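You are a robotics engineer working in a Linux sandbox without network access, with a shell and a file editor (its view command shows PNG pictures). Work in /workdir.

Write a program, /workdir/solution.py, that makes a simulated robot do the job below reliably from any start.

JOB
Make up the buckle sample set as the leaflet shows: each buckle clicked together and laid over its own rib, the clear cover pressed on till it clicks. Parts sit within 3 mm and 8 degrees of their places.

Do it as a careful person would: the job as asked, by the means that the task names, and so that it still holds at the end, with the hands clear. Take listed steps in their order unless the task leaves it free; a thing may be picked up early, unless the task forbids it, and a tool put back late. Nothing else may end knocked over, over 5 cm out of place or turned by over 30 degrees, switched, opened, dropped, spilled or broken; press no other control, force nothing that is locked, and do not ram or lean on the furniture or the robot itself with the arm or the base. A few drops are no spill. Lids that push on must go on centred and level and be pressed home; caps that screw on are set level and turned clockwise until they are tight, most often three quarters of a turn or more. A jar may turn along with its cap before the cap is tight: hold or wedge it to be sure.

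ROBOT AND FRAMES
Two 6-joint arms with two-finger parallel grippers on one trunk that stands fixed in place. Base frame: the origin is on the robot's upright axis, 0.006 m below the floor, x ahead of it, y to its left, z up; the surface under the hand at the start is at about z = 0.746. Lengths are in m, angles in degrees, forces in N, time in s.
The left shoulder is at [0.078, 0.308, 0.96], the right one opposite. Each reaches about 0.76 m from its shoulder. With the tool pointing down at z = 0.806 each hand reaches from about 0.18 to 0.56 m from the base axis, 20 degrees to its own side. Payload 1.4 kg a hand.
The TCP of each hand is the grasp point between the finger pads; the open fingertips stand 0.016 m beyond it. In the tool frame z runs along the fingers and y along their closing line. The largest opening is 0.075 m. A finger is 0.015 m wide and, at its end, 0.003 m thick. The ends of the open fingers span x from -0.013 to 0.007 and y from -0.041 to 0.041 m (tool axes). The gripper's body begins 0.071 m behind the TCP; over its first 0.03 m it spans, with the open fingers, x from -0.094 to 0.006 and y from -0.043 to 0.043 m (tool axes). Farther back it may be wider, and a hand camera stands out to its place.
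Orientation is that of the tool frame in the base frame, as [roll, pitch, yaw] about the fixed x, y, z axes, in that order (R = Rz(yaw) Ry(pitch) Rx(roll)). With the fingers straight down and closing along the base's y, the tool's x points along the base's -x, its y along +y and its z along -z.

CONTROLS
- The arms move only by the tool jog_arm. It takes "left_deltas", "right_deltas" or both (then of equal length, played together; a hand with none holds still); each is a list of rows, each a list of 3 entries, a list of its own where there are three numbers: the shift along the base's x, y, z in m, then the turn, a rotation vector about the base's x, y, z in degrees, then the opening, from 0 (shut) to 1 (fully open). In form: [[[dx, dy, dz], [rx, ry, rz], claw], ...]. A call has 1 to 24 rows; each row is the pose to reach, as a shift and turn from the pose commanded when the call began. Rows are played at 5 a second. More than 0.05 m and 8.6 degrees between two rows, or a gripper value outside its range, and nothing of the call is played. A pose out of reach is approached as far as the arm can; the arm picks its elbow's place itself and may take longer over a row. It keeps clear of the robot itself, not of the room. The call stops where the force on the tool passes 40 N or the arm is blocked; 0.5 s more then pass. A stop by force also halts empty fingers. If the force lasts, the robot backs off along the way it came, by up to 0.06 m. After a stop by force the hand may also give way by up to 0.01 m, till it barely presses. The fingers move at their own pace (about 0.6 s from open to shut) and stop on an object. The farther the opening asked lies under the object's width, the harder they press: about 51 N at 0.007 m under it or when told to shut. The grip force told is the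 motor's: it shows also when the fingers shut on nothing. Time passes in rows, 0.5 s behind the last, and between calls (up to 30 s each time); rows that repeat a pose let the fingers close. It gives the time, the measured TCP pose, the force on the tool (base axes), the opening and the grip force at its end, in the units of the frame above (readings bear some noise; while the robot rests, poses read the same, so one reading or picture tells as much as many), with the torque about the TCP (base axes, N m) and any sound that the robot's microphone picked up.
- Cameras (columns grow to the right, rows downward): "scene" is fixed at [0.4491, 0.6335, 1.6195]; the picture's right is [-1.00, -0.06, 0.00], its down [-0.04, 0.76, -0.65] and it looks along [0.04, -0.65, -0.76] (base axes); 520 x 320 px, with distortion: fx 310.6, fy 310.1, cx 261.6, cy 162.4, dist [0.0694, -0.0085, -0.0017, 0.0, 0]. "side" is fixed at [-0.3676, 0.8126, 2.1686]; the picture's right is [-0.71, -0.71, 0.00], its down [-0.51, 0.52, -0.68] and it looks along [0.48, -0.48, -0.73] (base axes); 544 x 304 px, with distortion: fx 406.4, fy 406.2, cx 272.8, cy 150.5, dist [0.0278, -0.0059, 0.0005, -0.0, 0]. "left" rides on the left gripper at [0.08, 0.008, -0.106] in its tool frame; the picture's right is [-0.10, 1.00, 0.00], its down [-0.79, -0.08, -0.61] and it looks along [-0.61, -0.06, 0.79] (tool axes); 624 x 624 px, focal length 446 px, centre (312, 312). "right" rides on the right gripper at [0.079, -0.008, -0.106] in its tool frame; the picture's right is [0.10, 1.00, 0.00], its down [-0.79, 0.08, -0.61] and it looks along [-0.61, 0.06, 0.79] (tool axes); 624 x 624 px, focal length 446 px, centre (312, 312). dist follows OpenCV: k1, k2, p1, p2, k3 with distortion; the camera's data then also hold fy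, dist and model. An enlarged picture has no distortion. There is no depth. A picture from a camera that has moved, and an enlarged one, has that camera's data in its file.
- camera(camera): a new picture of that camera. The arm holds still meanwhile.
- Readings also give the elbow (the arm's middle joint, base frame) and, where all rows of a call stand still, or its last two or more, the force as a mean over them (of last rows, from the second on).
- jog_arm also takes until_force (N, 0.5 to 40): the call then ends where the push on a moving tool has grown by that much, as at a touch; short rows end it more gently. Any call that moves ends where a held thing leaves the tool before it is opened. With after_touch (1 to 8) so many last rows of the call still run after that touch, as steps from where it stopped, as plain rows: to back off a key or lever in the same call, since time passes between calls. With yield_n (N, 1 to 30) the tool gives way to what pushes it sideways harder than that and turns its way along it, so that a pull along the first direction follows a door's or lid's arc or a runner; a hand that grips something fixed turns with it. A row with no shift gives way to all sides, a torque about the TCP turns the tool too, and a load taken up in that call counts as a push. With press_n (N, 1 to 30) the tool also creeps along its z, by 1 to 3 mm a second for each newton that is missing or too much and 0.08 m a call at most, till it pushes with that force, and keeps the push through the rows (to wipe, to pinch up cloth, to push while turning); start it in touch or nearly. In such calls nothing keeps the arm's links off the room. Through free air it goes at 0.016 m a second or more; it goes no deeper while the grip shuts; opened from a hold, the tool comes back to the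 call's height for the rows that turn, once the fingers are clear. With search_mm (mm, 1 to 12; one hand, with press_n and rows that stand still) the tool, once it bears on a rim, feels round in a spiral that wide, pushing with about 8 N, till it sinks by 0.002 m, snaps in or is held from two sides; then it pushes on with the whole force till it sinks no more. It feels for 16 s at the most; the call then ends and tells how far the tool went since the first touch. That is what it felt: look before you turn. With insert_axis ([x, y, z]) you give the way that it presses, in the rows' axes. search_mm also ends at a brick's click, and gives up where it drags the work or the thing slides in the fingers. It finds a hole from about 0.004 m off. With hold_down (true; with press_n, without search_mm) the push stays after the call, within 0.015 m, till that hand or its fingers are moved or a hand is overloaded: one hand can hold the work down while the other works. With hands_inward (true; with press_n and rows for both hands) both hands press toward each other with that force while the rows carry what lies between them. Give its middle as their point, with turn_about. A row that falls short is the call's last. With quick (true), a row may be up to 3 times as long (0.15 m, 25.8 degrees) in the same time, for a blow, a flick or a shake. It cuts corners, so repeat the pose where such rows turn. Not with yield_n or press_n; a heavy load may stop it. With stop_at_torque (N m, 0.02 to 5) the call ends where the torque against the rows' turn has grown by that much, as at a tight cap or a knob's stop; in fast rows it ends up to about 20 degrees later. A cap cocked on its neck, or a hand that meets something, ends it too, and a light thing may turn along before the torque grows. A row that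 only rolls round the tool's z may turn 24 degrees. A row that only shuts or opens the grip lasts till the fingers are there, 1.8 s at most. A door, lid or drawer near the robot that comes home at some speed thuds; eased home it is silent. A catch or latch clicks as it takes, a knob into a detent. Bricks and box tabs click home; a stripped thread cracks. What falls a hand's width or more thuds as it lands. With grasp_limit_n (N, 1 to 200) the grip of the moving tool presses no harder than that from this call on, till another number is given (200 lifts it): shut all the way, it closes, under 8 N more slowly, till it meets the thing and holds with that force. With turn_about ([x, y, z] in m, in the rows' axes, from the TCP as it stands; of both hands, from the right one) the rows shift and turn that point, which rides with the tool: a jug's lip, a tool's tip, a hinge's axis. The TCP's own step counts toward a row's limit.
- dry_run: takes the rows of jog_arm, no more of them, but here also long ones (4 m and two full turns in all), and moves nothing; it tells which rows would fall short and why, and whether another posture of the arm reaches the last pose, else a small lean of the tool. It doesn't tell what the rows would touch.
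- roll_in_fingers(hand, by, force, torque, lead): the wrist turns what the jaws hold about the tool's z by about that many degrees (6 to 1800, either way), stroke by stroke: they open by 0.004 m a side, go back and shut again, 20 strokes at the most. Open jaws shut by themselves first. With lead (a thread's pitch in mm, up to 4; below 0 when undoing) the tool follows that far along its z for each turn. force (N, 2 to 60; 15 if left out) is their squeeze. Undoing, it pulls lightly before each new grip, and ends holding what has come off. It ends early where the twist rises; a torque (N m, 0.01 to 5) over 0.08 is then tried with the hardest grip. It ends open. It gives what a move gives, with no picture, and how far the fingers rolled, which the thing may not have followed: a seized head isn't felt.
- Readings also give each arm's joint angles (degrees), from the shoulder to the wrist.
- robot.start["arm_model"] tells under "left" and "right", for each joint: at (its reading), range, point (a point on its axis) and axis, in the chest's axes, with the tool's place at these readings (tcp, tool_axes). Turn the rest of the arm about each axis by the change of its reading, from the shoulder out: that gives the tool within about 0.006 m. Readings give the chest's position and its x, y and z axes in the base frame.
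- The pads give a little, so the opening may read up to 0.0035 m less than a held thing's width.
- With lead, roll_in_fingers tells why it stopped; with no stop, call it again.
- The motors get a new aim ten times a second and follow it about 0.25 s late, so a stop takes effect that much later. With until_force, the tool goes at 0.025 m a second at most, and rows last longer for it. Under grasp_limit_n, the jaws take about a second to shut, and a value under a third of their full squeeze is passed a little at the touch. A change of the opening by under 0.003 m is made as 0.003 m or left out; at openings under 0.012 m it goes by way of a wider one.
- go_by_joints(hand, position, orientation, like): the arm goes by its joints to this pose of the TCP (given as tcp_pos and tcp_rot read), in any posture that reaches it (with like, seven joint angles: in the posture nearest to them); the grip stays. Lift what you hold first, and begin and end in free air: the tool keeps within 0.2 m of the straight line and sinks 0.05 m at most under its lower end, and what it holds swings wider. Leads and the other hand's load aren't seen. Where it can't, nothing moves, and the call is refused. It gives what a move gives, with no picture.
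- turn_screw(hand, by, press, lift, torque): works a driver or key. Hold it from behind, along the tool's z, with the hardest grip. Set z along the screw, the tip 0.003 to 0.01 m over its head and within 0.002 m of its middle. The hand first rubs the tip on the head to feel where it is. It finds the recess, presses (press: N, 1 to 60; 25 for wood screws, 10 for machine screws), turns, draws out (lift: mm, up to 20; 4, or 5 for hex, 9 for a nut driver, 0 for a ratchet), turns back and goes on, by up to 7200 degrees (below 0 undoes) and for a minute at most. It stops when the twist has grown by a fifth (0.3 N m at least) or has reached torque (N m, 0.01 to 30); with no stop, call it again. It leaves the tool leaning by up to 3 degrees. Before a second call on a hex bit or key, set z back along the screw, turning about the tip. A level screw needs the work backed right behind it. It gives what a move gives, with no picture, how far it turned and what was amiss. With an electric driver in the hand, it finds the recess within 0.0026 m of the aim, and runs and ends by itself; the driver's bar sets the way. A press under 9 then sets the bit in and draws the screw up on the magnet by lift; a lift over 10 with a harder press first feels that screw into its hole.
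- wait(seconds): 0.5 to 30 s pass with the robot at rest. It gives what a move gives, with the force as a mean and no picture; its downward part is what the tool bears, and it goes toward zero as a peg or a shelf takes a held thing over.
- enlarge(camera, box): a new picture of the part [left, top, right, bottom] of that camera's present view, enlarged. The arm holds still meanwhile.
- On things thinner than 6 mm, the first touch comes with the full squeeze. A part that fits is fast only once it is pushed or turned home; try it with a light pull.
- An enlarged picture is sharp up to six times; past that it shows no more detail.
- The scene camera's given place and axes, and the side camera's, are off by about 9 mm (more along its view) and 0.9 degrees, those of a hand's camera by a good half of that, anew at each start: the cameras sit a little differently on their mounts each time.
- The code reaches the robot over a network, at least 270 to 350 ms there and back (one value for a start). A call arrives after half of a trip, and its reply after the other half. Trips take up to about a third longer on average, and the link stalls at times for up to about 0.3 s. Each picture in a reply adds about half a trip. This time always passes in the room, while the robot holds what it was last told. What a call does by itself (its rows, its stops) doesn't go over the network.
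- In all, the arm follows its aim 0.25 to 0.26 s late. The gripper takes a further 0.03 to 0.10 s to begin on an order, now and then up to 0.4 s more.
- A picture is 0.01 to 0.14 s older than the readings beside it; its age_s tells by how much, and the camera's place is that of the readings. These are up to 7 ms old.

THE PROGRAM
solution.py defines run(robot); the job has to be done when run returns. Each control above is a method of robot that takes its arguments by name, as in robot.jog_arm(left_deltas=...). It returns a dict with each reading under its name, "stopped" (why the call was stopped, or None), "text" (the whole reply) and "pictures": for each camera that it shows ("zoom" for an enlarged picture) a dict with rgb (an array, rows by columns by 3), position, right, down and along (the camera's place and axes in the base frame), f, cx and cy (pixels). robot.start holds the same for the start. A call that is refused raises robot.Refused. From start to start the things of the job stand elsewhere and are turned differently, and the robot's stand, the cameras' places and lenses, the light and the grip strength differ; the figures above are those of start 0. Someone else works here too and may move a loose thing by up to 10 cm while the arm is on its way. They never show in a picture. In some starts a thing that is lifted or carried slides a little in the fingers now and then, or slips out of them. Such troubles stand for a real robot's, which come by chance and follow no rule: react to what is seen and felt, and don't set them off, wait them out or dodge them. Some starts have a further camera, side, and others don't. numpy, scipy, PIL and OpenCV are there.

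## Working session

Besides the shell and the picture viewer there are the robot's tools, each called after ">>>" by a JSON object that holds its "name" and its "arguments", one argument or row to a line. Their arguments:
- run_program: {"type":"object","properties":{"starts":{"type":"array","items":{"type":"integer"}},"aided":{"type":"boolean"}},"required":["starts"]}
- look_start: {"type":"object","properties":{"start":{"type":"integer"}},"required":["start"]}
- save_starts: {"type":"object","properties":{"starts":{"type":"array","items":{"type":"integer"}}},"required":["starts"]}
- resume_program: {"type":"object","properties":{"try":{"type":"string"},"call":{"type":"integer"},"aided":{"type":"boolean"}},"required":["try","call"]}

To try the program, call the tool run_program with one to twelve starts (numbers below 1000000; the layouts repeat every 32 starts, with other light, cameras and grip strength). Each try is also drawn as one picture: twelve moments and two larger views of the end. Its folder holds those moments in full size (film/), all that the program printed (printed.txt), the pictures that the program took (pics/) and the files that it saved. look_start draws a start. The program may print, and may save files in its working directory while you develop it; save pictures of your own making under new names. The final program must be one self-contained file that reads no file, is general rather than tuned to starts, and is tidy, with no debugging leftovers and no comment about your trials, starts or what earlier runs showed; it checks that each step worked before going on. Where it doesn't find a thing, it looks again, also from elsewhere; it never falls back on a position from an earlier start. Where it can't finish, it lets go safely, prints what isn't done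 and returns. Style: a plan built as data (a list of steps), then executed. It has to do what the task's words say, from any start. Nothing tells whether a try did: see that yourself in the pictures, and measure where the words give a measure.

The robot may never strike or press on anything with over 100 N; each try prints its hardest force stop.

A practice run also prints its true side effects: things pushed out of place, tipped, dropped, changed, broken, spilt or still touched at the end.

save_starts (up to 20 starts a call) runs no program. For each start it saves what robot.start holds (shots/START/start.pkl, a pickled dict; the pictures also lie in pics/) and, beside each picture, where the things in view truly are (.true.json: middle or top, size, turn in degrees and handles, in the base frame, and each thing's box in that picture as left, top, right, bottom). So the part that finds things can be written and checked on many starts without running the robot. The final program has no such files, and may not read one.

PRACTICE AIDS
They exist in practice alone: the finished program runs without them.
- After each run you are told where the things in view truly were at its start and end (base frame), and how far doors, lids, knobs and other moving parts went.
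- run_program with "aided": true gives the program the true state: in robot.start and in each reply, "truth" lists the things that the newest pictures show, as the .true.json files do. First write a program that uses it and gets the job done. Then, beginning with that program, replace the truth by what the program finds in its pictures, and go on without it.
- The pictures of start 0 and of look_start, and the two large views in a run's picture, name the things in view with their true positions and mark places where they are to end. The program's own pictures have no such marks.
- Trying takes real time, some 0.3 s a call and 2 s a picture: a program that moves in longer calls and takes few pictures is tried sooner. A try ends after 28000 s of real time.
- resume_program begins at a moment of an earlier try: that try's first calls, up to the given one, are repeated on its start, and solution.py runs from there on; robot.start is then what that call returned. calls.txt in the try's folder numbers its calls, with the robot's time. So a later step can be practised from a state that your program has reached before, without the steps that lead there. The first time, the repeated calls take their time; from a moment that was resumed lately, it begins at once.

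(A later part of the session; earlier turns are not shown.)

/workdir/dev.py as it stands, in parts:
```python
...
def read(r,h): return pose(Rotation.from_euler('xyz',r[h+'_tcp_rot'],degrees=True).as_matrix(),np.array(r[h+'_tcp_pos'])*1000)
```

>>> {"name": "run_program", "arguments": {
  "starts": [152,153,154,155,156,157,158,159,160,161]
}}

```text
start 152: the program ran to its end; ended at 710 s after 283 calls; force stops 0; side effects: none; picture: runs/052_start152/film.png
truly, at the start (base frame, m): grey sample base middle [0.473, -0.1, 0.75], turned -49.0 degrees; red buckle housing middle [0.446, 0.064, 0.744], turned -55.0 degrees; green buckle housing middle [0.614, 0.186, 0.744], turned -87.0 degrees; black buckle housing middle [0.451, 0.183, 0.745], turned -109.0 degrees; red buckle tongue middle [0.396, -0.378, 0.744], turned -89.0 degrees; green buckle tongue middle [0.456, -0.286, 0.744], turned -57.0 degrees; black buckle tongue middle [0.452, -0.456, 0.745], turned -111.0 degrees; clear sample cover middle [0.656, -0.114, 0.761], turned -93.0 degrees
truly, at the end (base frame, m): grey sample base middle [0.383, -0.001, 0.75], turned -131.0 degrees; red buckle housing middle [0.441, 0.04, 0.756], turned -131.0 degrees; green buckle housing middle [0.402, -0.006, 0.756], turned -132.0 degrees; black buckle housing middle [0.359, -0.059, 0.757], turned -131.0 degrees; red buckle tongue middle [0.425, 0.054, 0.756], turned -131.0 degrees; green buckle tongue middle [0.387, 0.008, 0.756], turned -132.0 degrees; black buckle tongue middle [0.343, -0.045, 0.757], turned -131.0 degrees; clear sample cover middle [0.383, -0.001, 0.765], turned -131.0 degrees
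The set is made up.

start 153: the program ran to its end; ended at 782 s after 307 calls; force stops 0; side effects: none; picture: runs/052_start153/film.png
truly, at the start (base frame, m): grey sample base middle [0.365, -0.048, 0.755], turned 126.0 degrees; red buckle housing middle [0.664, 0.039, 0.749], turned -48.0 degrees; green buckle housing middle [0.543, 0.158, 0.749], turned -132.0 degrees; black buckle housing middle [0.688, 0.158, 0.75], turned -73.0 degrees; red buckle tongue middle [0.521, -0.358, 0.749], turned -136.0 degrees; green buckle tongue middle [0.403, -0.241, 0.749], turned -109.0 degrees; black buckle tongue middle [0.438, -0.48, 0.75], turned -84.0 degrees; clear sample cover middle [0.615, -0.12, 0.766], turned 58.0 degrees
truly, at the end (base frame, m): grey sample base middle [0.389, 0.0, 0.755], turned -133.0 degrees; red buckle housing middle [0.447, 0.04, 0.761], turned -132.0 degrees; green buckle housing middle [0.408, -0.006, 0.761], turned -133.0 degrees; black buckle housing middle [0.363, -0.058, 0.763], turned -132.0 degrees; red buckle tongue middle [0.431, 0.055, 0.761], turned -132.0 degrees; green buckle tongue middle [0.392, 0.009, 0.761], turned -133.0 degrees; black buckle tongue middle [0.347, -0.044, 0.763], turned -132.0 degrees; clear sample cover middle [0.389, 0.0, 0.771], turned 48.0 degrees
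The set is made up.

start 154: the program ran to its end; ended at 998 s after 400 calls; force stops 0; side effects: none; picture: runs/052_start154/film.png
truly, at the start (base frame, m): grey sample base middle [0.524, 0.119, 0.752], turned 42.0 degrees; red buckle housing middle [0.387, 0.324, 0.745], turned -5.0 degrees; green buckle housing middle [0.516, 0.343, 0.746], turned -57.0 degrees; black buckle housing middle [0.256, 0.429, 0.747], turned -66.0 degrees; red buckle tongue middle [0.559, -0.016, 0.745], turned -73.0 degrees; green buckle tongue middle [0.731, 0.102, 0.746], turned -25.0 degrees; black buckle tongue middle [0.784, -0.114, 0.747], turned -35.0 degrees; clear sample cover middle [0.641, 0.263, 0.763], turned -44.0 degrees
truly, at the end (base frame, m): grey sample base middle [0.376, -0.003, 0.752], turned -132.0 degrees; red buckle housing middle [0.433, 0.037, 0.757], turned -131.0 degrees; green buckle housing middle [0.394, -0.009, 0.758], turned -132.0 degrees; black buckle housing middle [0.35, -0.062, 0.759], turned -132.0 degrees; red buckle tongue middle [0.417, 0.051, 0.757], turned -131.0 degrees; green buckle tongue middle [0.378, 0.005, 0.758], turned -132.0 degrees; black buckle tongue middle [0.334, -0.047, 0.759], turned -132.0 degrees; clear sample cover middle [0.376, -0.003, 0.767], turned -132.0 degrees; parts bin for barrels middle [0.112, -0.69, 0.66], turned -131.0 degrees
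draw the base near: stopped in row 6 (left hand): the held thing left the tool; the commanded pose is now the measured one
The set is made up.

start 155: the program ran to its end; ended at 839 s after 336 calls; force stops 0; side effects: none; picture: runs/052_start155/film.png
truly, at the start (base frame, m): grey sample base middle [0.396, -0.122, 0.76], turned -157.0 degrees; red buckle housing middle [0.438, 0.065, 0.753], turned -70.0 degrees; green buckle housing middle [0.428, 0.164, 0.754], turned -63.0 degrees; black buckle housing middle [0.639, 0.272, 0.755], turned -49.0 degrees; red buckle tongue middle [0.523, -0.363, 0.753], turned -86.0 degrees; green buckle tongue middle [0.638, -0.197, 0.754], turned -58.0 degrees; black buckle tongue middle [0.496, -0.483, 0.755], turned -84.0 degrees; clear sample cover middle [0.697, -0.375, 0.771], turned -92.0 degrees
truly, at the end (base frame, m): grey sample base middle [0.377, -0.016, 0.76], turned -137.0 degrees; red buckle housing middle [0.439, 0.02, 0.765], turned -136.0 degrees; green buckle housing middle [0.396, -0.023, 0.766], turned -137.0 degrees; black buckle housing middle [0.348, -0.072, 0.767], turned -136.0 degrees; red buckle tongue middle [0.424, 0.036, 0.765], turned -136.0 degrees; green buckle tongue middle [0.382, -0.007, 0.766], turned -137.0 degrees; black buckle tongue middle [0.333, -0.057, 0.767], turned -136.0 degrees; clear sample cover middle [0.377, -0.016, 0.775], turned -136.0 degrees
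lay the black housing over its rib: stopped in row 13 (right hand): the held thing left the tool; the commanded pose is now the measured one
The set is made up.

start 156: the program ran to its end; ended at 790 s after 303 calls; force stops 0; side effects: none; picture: runs/052_start156/film.png
truly, at the start (base frame, m): grey sample base middle [0.394, -0.086, 0.756], turned 128.0 degrees; red buckle housing middle [0.531, 0.085, 0.75], turned -75.0 degrees; green buckle housing middle [0.439, 0.148, 0.75], turned -111.0 degrees; black buckle housing middle [0.615, 0.231, 0.751], turned -112.0 degrees; red buckle tongue middle [0.452, -0.404, 0.75], turned -115.0 degrees; green buckle tongue middle [0.499, -0.323, 0.75], turned -108.0 degrees; black buckle tongue middle [0.576, -0.458, 0.751], turned -93.0 degrees; clear sample cover middle [0.642, -0.046, 0.767], turned -102.0 degrees
truly, at the end (base frame, m): grey sample base middle [0.389, -0.007, 0.756], turned -137.0 degrees; red buckle housing middle [0.451, 0.027, 0.762], turned -137.0 degrees; green buckle housing middle [0.407, -0.015, 0.762], turned -138.0 degrees; black buckle housing middle [0.358, -0.064, 0.763], turned -137.0 degrees; red buckle tongue middle [0.436, 0.043, 0.762], turned -137.0 degrees; green buckle tongue middle [0.393, 0.001, 0.762], turned -138.0 degrees; black buckle tongue middle [0.344, -0.048, 0.763], turned -137.0 degrees; clear sample cover middle [0.389, -0.007, 0.771], turned -137.0 degrees
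The set is made up.

start 157: the program ran to its end; ended at 901 s after 350 calls; force stops 0; side effects: none; picture: runs/052_start157/film.png
truly, at the start (base frame, m): grey sample base middle [0.399, -0.125, 0.753], turned 99.0 degrees; red buckle housing middle [0.435, 0.143, 0.746], turned -85.0 degrees; green buckle housing middle [0.508, 0.207, 0.747], turned -96.0 degrees; black buckle housing middle [0.471, 0.346, 0.748], turned -95.0 degrees; red buckle tongue middle [0.512, -0.351, 0.746], turned -60.0 degrees; green buckle tongue middle [0.522, -0.149, 0.747], turned -111.0 degrees; black buckle tongue middle [0.57, -0.436, 0.748], turned -104.0 degrees; clear sample cover middle [0.629, 0.134, 0.764], turned -98.0 degrees
truly, at the end (base frame, m): grey sample base middle [0.381, 0.003, 0.753], turned -135.0 degrees; red buckle housing middle [0.441, 0.041, 0.758], turned -135.0 degrees; green buckle housing middle [0.4, -0.003, 0.759], turned -135.0 degrees; black buckle housing middle [0.352, -0.054, 0.76], turned -135.0 degrees; red buckle tongue middle [0.426, 0.056, 0.758], turned -135.0 degrees; green buckle tongue middle [0.385, 0.012, 0.759], turned -135.0 degrees; black buckle tongue middle [0.337, -0.039, 0.76], turned -135.0 degrees; clear sample cover middle [0.381, 0.003, 0.768], turned -135.0 degrees
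line up the red tongue: the fingers missed the red tongue
The set is made up.

start 158: the program ran to its end; ended at 701 s after 268 calls; force stops 0; side effects: none; picture: runs/052_start158/film.png
truly, at the start (base frame, m): grey sample base middle [0.404, 0.05, 0.755], turned 112.0 degrees; red buckle housing middle [0.572, 0.162, 0.748], turned -109.0 degrees; green buckle housing middle [0.568, 0.239, 0.749], turned -88.0 degrees; black buckle housing middle [0.498, 0.321, 0.75], turned -74.0 degrees; red buckle tongue middle [0.411, -0.184, 0.748], turned -130.0 degrees; green buckle tongue middle [0.551, -0.184, 0.749], turned -77.0 degrees; black buckle tongue middle [0.542, -0.366, 0.75], turned -88.0 degrees; clear sample cover middle [0.624, -0.026, 0.766], turned -64.0 degrees
truly, at the end (base frame, m): grey sample base middle [0.377, -0.002, 0.755], turned -136.0 degrees; red buckle housing middle [0.439, 0.034, 0.76], turned -136.0 degrees; green buckle housing middle [0.396, -0.009, 0.761], turned -137.0 degrees; black buckle housing middle [0.348, -0.059, 0.762], turned -136.0 degrees; red buckle tongue middle [0.424, 0.049, 0.76], turned -136.0 degrees; green buckle tongue middle [0.381, 0.006, 0.761], turned -137.0 degrees; black buckle tongue middle [0.333, -0.043, 0.762], turned -136.0 degrees; clear sample cover middle [0.377, -0.002, 0.77], turned -136.0 degrees
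The set is made up.

start 159: the program ran to its end; ended at 750 s after 288 calls; force stops 0; side effects: none; picture: runs/052_start159/film.png
truly, at the start (base frame, m): grey sample base middle [0.432, -0.038, 0.762], turned 127.0 degrees; red buckle housing middle [0.584, 0.097, 0.756], turned -92.0 degrees; green buckle housing middle [0.501, 0.174, 0.756], turned -95.0 degrees; black buckle housing middle [0.446, 0.292, 0.757], turned -46.0 degrees; red buckle tongue middle [0.48, -0.198, 0.756], turned -112.0 degrees; green buckle tongue middle [0.39, -0.243, 0.756], turned -72.0 degrees; black buckle tongue middle [0.578, -0.425, 0.757], turned -46.0 degrees; clear sample cover middle [0.641, -0.055, 0.773], turned -92.0 degrees
truly, at the end (base frame, m): grey sample base middle [0.377, -0.006, 0.762], turned -136.0 degrees; red buckle housing middle [0.438, 0.03, 0.768], turned -136.0 degrees; green buckle housing middle [0.396, -0.013, 0.768], turned -136.0 degrees; black buckle housing middle [0.348, -0.062, 0.769], turned -137.0 degrees; red buckle tongue middle [0.424, 0.045, 0.768], turned -136.0 degrees; green buckle tongue middle [0.381, 0.003, 0.768], turned -136.0 degrees; black buckle tongue middle [0.333, -0.047, 0.769], turned -137.0 degrees; clear sample cover middle [0.377, -0.006, 0.777], turned -136.0 degrees
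The set is made up.

start 160: the program ran to its end; ended at 880 s after 353 calls; force stops 0; side effects: none; picture: runs/052_start160/film.png
truly, at the start (base frame, m): grey sample base middle [0.484, -0.043, 0.748], turned -61.0 degrees; red buckle housing middle [0.555, 0.142, 0.742], turned -71.0 degrees; green buckle housing middle [0.391, 0.226, 0.742], turned -90.0 degrees; black buckle housing middle [0.598, 0.319, 0.743], turned -51.0 degrees; red buckle tongue middle [0.55, -0.213, 0.742], turned -88.0 degrees; green buckle tongue middle [0.428, -0.211, 0.742], turned -105.0 degrees; black buckle tongue middle [0.677, -0.417, 0.743], turned -101.0 degrees; clear sample cover middle [0.657, -0.024, 0.759], turned -83.0 degrees
truly, at the end (base frame, m): grey sample base middle [0.37, -0.007, 0.748], turned -131.0 degrees; red buckle housing middle [0.427, 0.034, 0.754], turned -130.0 degrees; green buckle housing middle [0.389, -0.012, 0.754], turned -131.0 degrees; black buckle housing middle [0.347, -0.067, 0.755], turned -130.0 degrees; red buckle tongue middle [0.411, 0.048, 0.754], turned -130.0 degrees; green buckle tongue middle [0.373, 0.002, 0.754], turned -131.0 degrees; black buckle tongue middle [0.33, -0.053, 0.755], turned -130.0 degrees; clear sample cover middle [0.37, -0.007, 0.764], turned -131.0 degrees
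The set is made up.

start 161: the program ran to its end; ended at 724 s after 290 calls; force stops 0; side effects: none; picture: runs/052_start161/film.png
truly, at the start (base frame, m): grey sample base middle [0.371, -0.071, 0.759], turned 74.0 degrees; red buckle housing middle [0.461, 0.117, 0.752], turned -81.0 degrees; green buckle housing middle [0.534, 0.211, 0.753], turned -134.0 degrees; black buckle housing middle [0.651, 0.284, 0.754], turned -57.0 degrees; red buckle tongue middle [0.508, -0.347, 0.752], turned -112.0 degrees; green buckle tongue middle [0.429, -0.237, 0.753], turned -110.0 degrees; black buckle tongue middle [0.431, -0.329, 0.754], turned -92.0 degrees; clear sample cover middle [0.626, -0.175, 0.77], turned -87.0 degrees
truly, at the end (base frame, m): grey sample base middle [0.374, -0.021, 0.759], turned -138.0 degrees; red buckle housing middle [0.436, 0.014, 0.764], turned -138.0 degrees; green buckle housing middle [0.392, -0.028, 0.765], turned -138.0 degrees; black buckle housing middle [0.343, -0.076, 0.766], turned -138.0 degrees; red buckle tongue middle [0.422, 0.029, 0.764], turned -138.0 degrees; green buckle tongue middle [0.378, -0.012, 0.765], turned -138.0 degrees; black buckle tongue middle [0.329, -0.061, 0.766], turned -138.0 degrees; clear sample cover middle [0.374, -0.021, 0.774], turned -138.0 degrees
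The set is made up.
```

```bash
cd /workdir && python3 - <<'E'
s=open('meas.py').read()
extra='''D.update({142:"388 -12 756 -139 450 22 761 -139 406 -19 762 -139 356 -67 763 -138 436 37 761 -139 392 -3 762 -139 342 -51 763 -138 388 -12 771 -139",
143:"367 -29 744 -140 430 3 750 -140 385 -37 750 -140 334 -84 752 -140 417 19 750 -140 372 -21 750 -140 321 -68 752 -140 367 -29 760 40",
144:"372 -26 758 -138 433 8 763 -138 390 -34 764 -138 341 -82 765 -138 419 24 763 -138 376 -18 764 -138 326 -66 765 -138 372 -26 773 -138",
145:"380 -3 752 -132 439 38 758 -132 399 -8 758 -132 356 -62 759 -132 423 52 758 -132 384 6 758 -132 340 -48 759 -132 380 -3 767 -132",
146:"378 -28 749 -141 441 3 755 -141 395 -36 755 -141 343 -82 756 -141 428 20 755 -141 382 -20 755 -141 330 -65 756 -141 378 -28 764 -141",
147:"363 -11 756 -139 426 22 761 -140 382 -19 762 -140 331 -66 763 -139 413 39 761 -140 368 -2 762 -140 317 -50 763 -139 363 -11 771 41",
148:"344 -17 748 -133 403 23 754 -133 363 -23 754 -134 318 -75 756 -133 388 37 754 -133 348 -8 754 -134 302 -60 756 -133 344 -17 764 -133",
149:"377 -7 748 -134 436 32 753 -134 396 -13 754 -134 350 -65 755 -133 421 46 753 -134 380 2 754 -134 334 -50 755 -133 377 -7 763 46",
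150:"375 -10 760 -140 438 22 766 -140 393 -18 766 -140 342 -65 767 -140 424 39 766 -140 379 -2 766 -140 328 -48 767 -140 375 -10 775 40",
151:"382 -15 751 -135 443 22 756 -134 401 -22 757 -135 353 -72 758 -135 427 37 756 -134 386 -7 757 -135 338 -57 758 -135 382 -15 766 45",
152:"383 -1 750 -131 441 40 756 -131 402 -6 756 -132 359 -59 757 -131 425 54 756 -131 387 8 756 -132 343 -45 757 -131 383 -1 765 -131",
153:"389 0 755 -133 447 40 761 -132 408 -6 761 -133 363 -58 763 -132 431 55 761 -132 392 9 761 -133 347 -44 763 -132 389 0 771 48",
154:"376 -3 752 -132 433 37 757 -131 394 -9 758 -132 350 -62 759 -132 417 51 757 -131 378 5 758 -132 334 -47 759 -132 376 -3 767 -132",
155:"377 -16 760 -137 439 20 765 -136 396 -23 766 -137 348 -72 767 -136 424 36 765 -136 382 -7 766 -137 333 -57 767 -136 377 -16 775 -136",
156:"389 -7 756 -137 451 27 762 -137 407 -15 762 -138 358 -64 763 -137 436 43 762 -137 393 1 762 -138 344 -48 763 -137 389 -7 771 -137",
157:"381 3 753 -135 441 41 758 -135 400 -3 759 -135 352 -54 760 -135 426 56 758 -135 385 12 759 -135 337 -39 760 -135 381 3 768 -135",
158:"377 -2 755 -136 439 34 760 -136 396 -9 761 -137 348 -59 762 -136 424 49 760 -136 381 6 761 -137 333 -43 762 -136 377 -2 770 -136",
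159:"377 -6 762 -136 438 30 768 -136 396 -13 768 -136 348 -62 769 -137 424 45 768 -136 381 3 768 -136 333 -47 769 -137 377 -6 777 -136",
160:"370 -7 748 -131 427 34 754 -130 389 -12 754 -131 347 -67 755 -130 411 48 754 -130 373 2 754 -131 330 -53 755 -130 370 -7 764 -131",
161:"374 -21 759 -138 436 14 764 -138 392 -28 765 -138 343 -76 766 -138 422 29 764 -138 378 -12 765 -138 329 -61 766 -138 374 -21 774 -138"})
A=[]'''
open('meas.py','w').write(s.replace('A=[]',extra,1))
E
python3 meas.py; grep -l "left the tool" runs/05[012]_*/printed.txt | wc -l; cat runs/05[012]_*/printed.txt | sed 's/.*: the held thing left.*/SLIP/' | sort | uniq -c; cmp solution.py runs/052_start161/solution.py && cmp solution.py runs/050_start130/solution.py && echo same
```

```text
[[-68.9  16.2   5.5   0.2]
 [ -8.6  17.8   6.   -0.2]
 [ 60.4  20.6   7.1   0.2]
 [-68.9  -5.1   5.5   0.2]
 [ -8.8  -3.4   6.   -0.2]
 [ 60.5  -0.8   7.1   0.2]
 [  0.    0.   15.2   0. ]]
[[1.1 1.3 0.5 1.2]
 [1.  0.9 0.  0.8]
 [1.2 1.4 0.9 1.2]
 [1.6 1.6 0.5 1.2]
 [1.5 0.8 0.  0.8]
 [1.1 1.2 0.9 1.2]
 [0.  0.  0.8 1. ]]
[[21.3 20.6 21.3 21.2 22.  21.9 21.3 21.3 21.2 21.9 21.3 21.9 20.5 20.6
  21.3 21.3 21.4 21.4 20.5 20.5 22.  21.9 21.3 21.9 21.3 21.9 21.9 21.2
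  21.2 20.5 21.3 20.5]
 [21.3 21.3 21.3 21.2 20.6 21.9 21.2 21.3 21.2 21.9 21.3 21.9 21.3 20.6
  21.3 20.5 20.6 22.  21.2 21.9 21.3 21.2 20.5 21.9 21.3 21.3 21.3 21.2
  21.2 21.9 21.3 21.3]
 [21.3 21.3 21.3 21.2 21.3 21.2 21.3 21.3 21.2 21.3 21.9 21.9 21.3 20.6
  21.9 21.3 21.4 21.3 21.9 21.9 22.  21.2 21.3 21.3 21.9 21.2 21.3 21.2
  21.9 21.2 22.  20.5]]
9
     11 SLIP
     32 The set is made up.
      2 calibrate the arms: the views of the base do not agree
      1 draw the base near: the base is not where it was
      1 draw the base near: the fingers missed the base
      1 line up the black tongue: the black tongue does not go into its seat
      1 line up the red tongue: the fingers missed the red tongue
same
```

View /workdir/runs/052_start154/film.png

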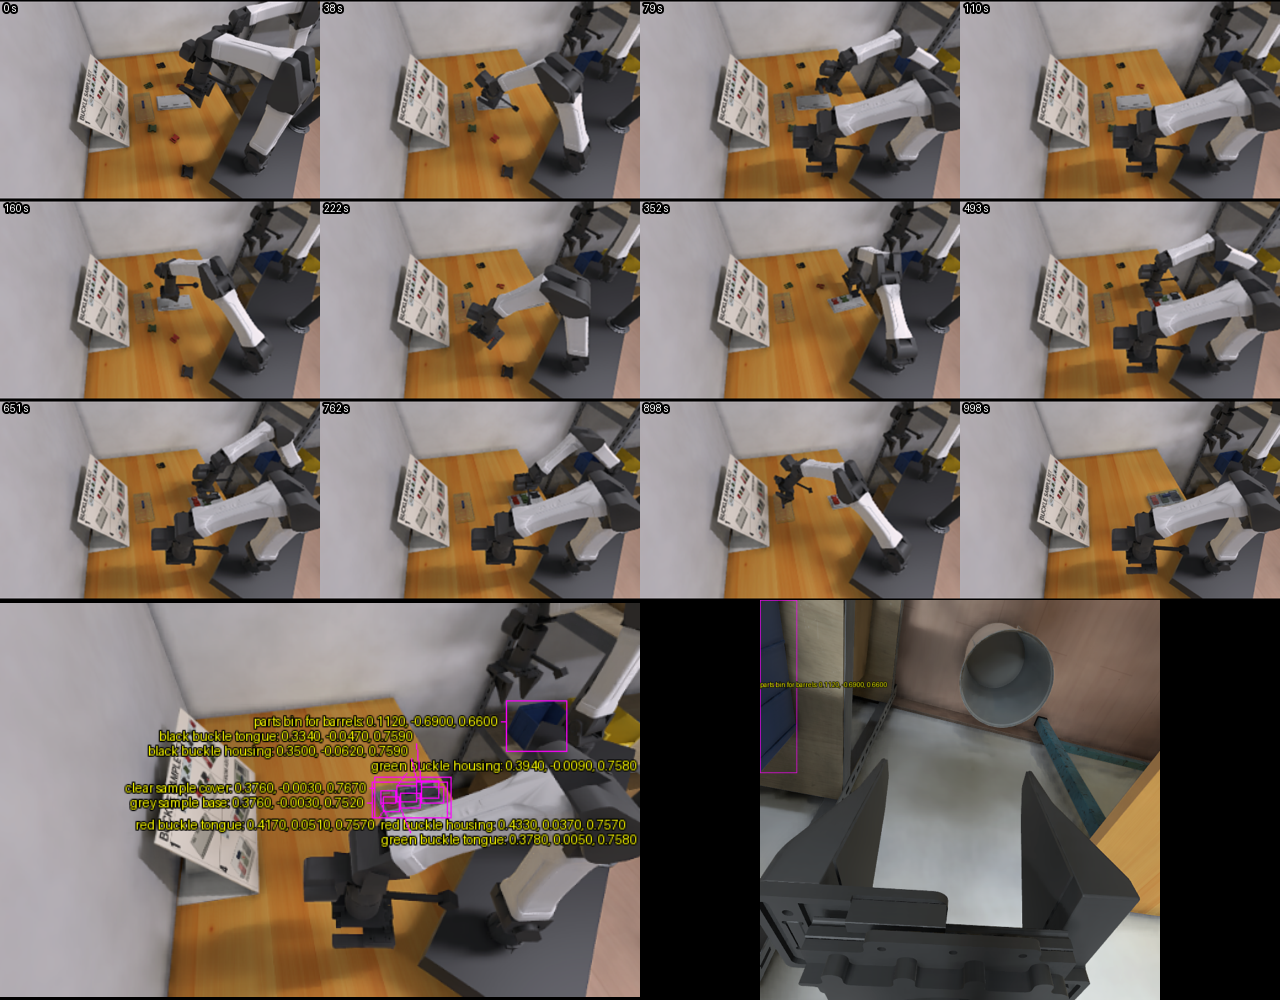

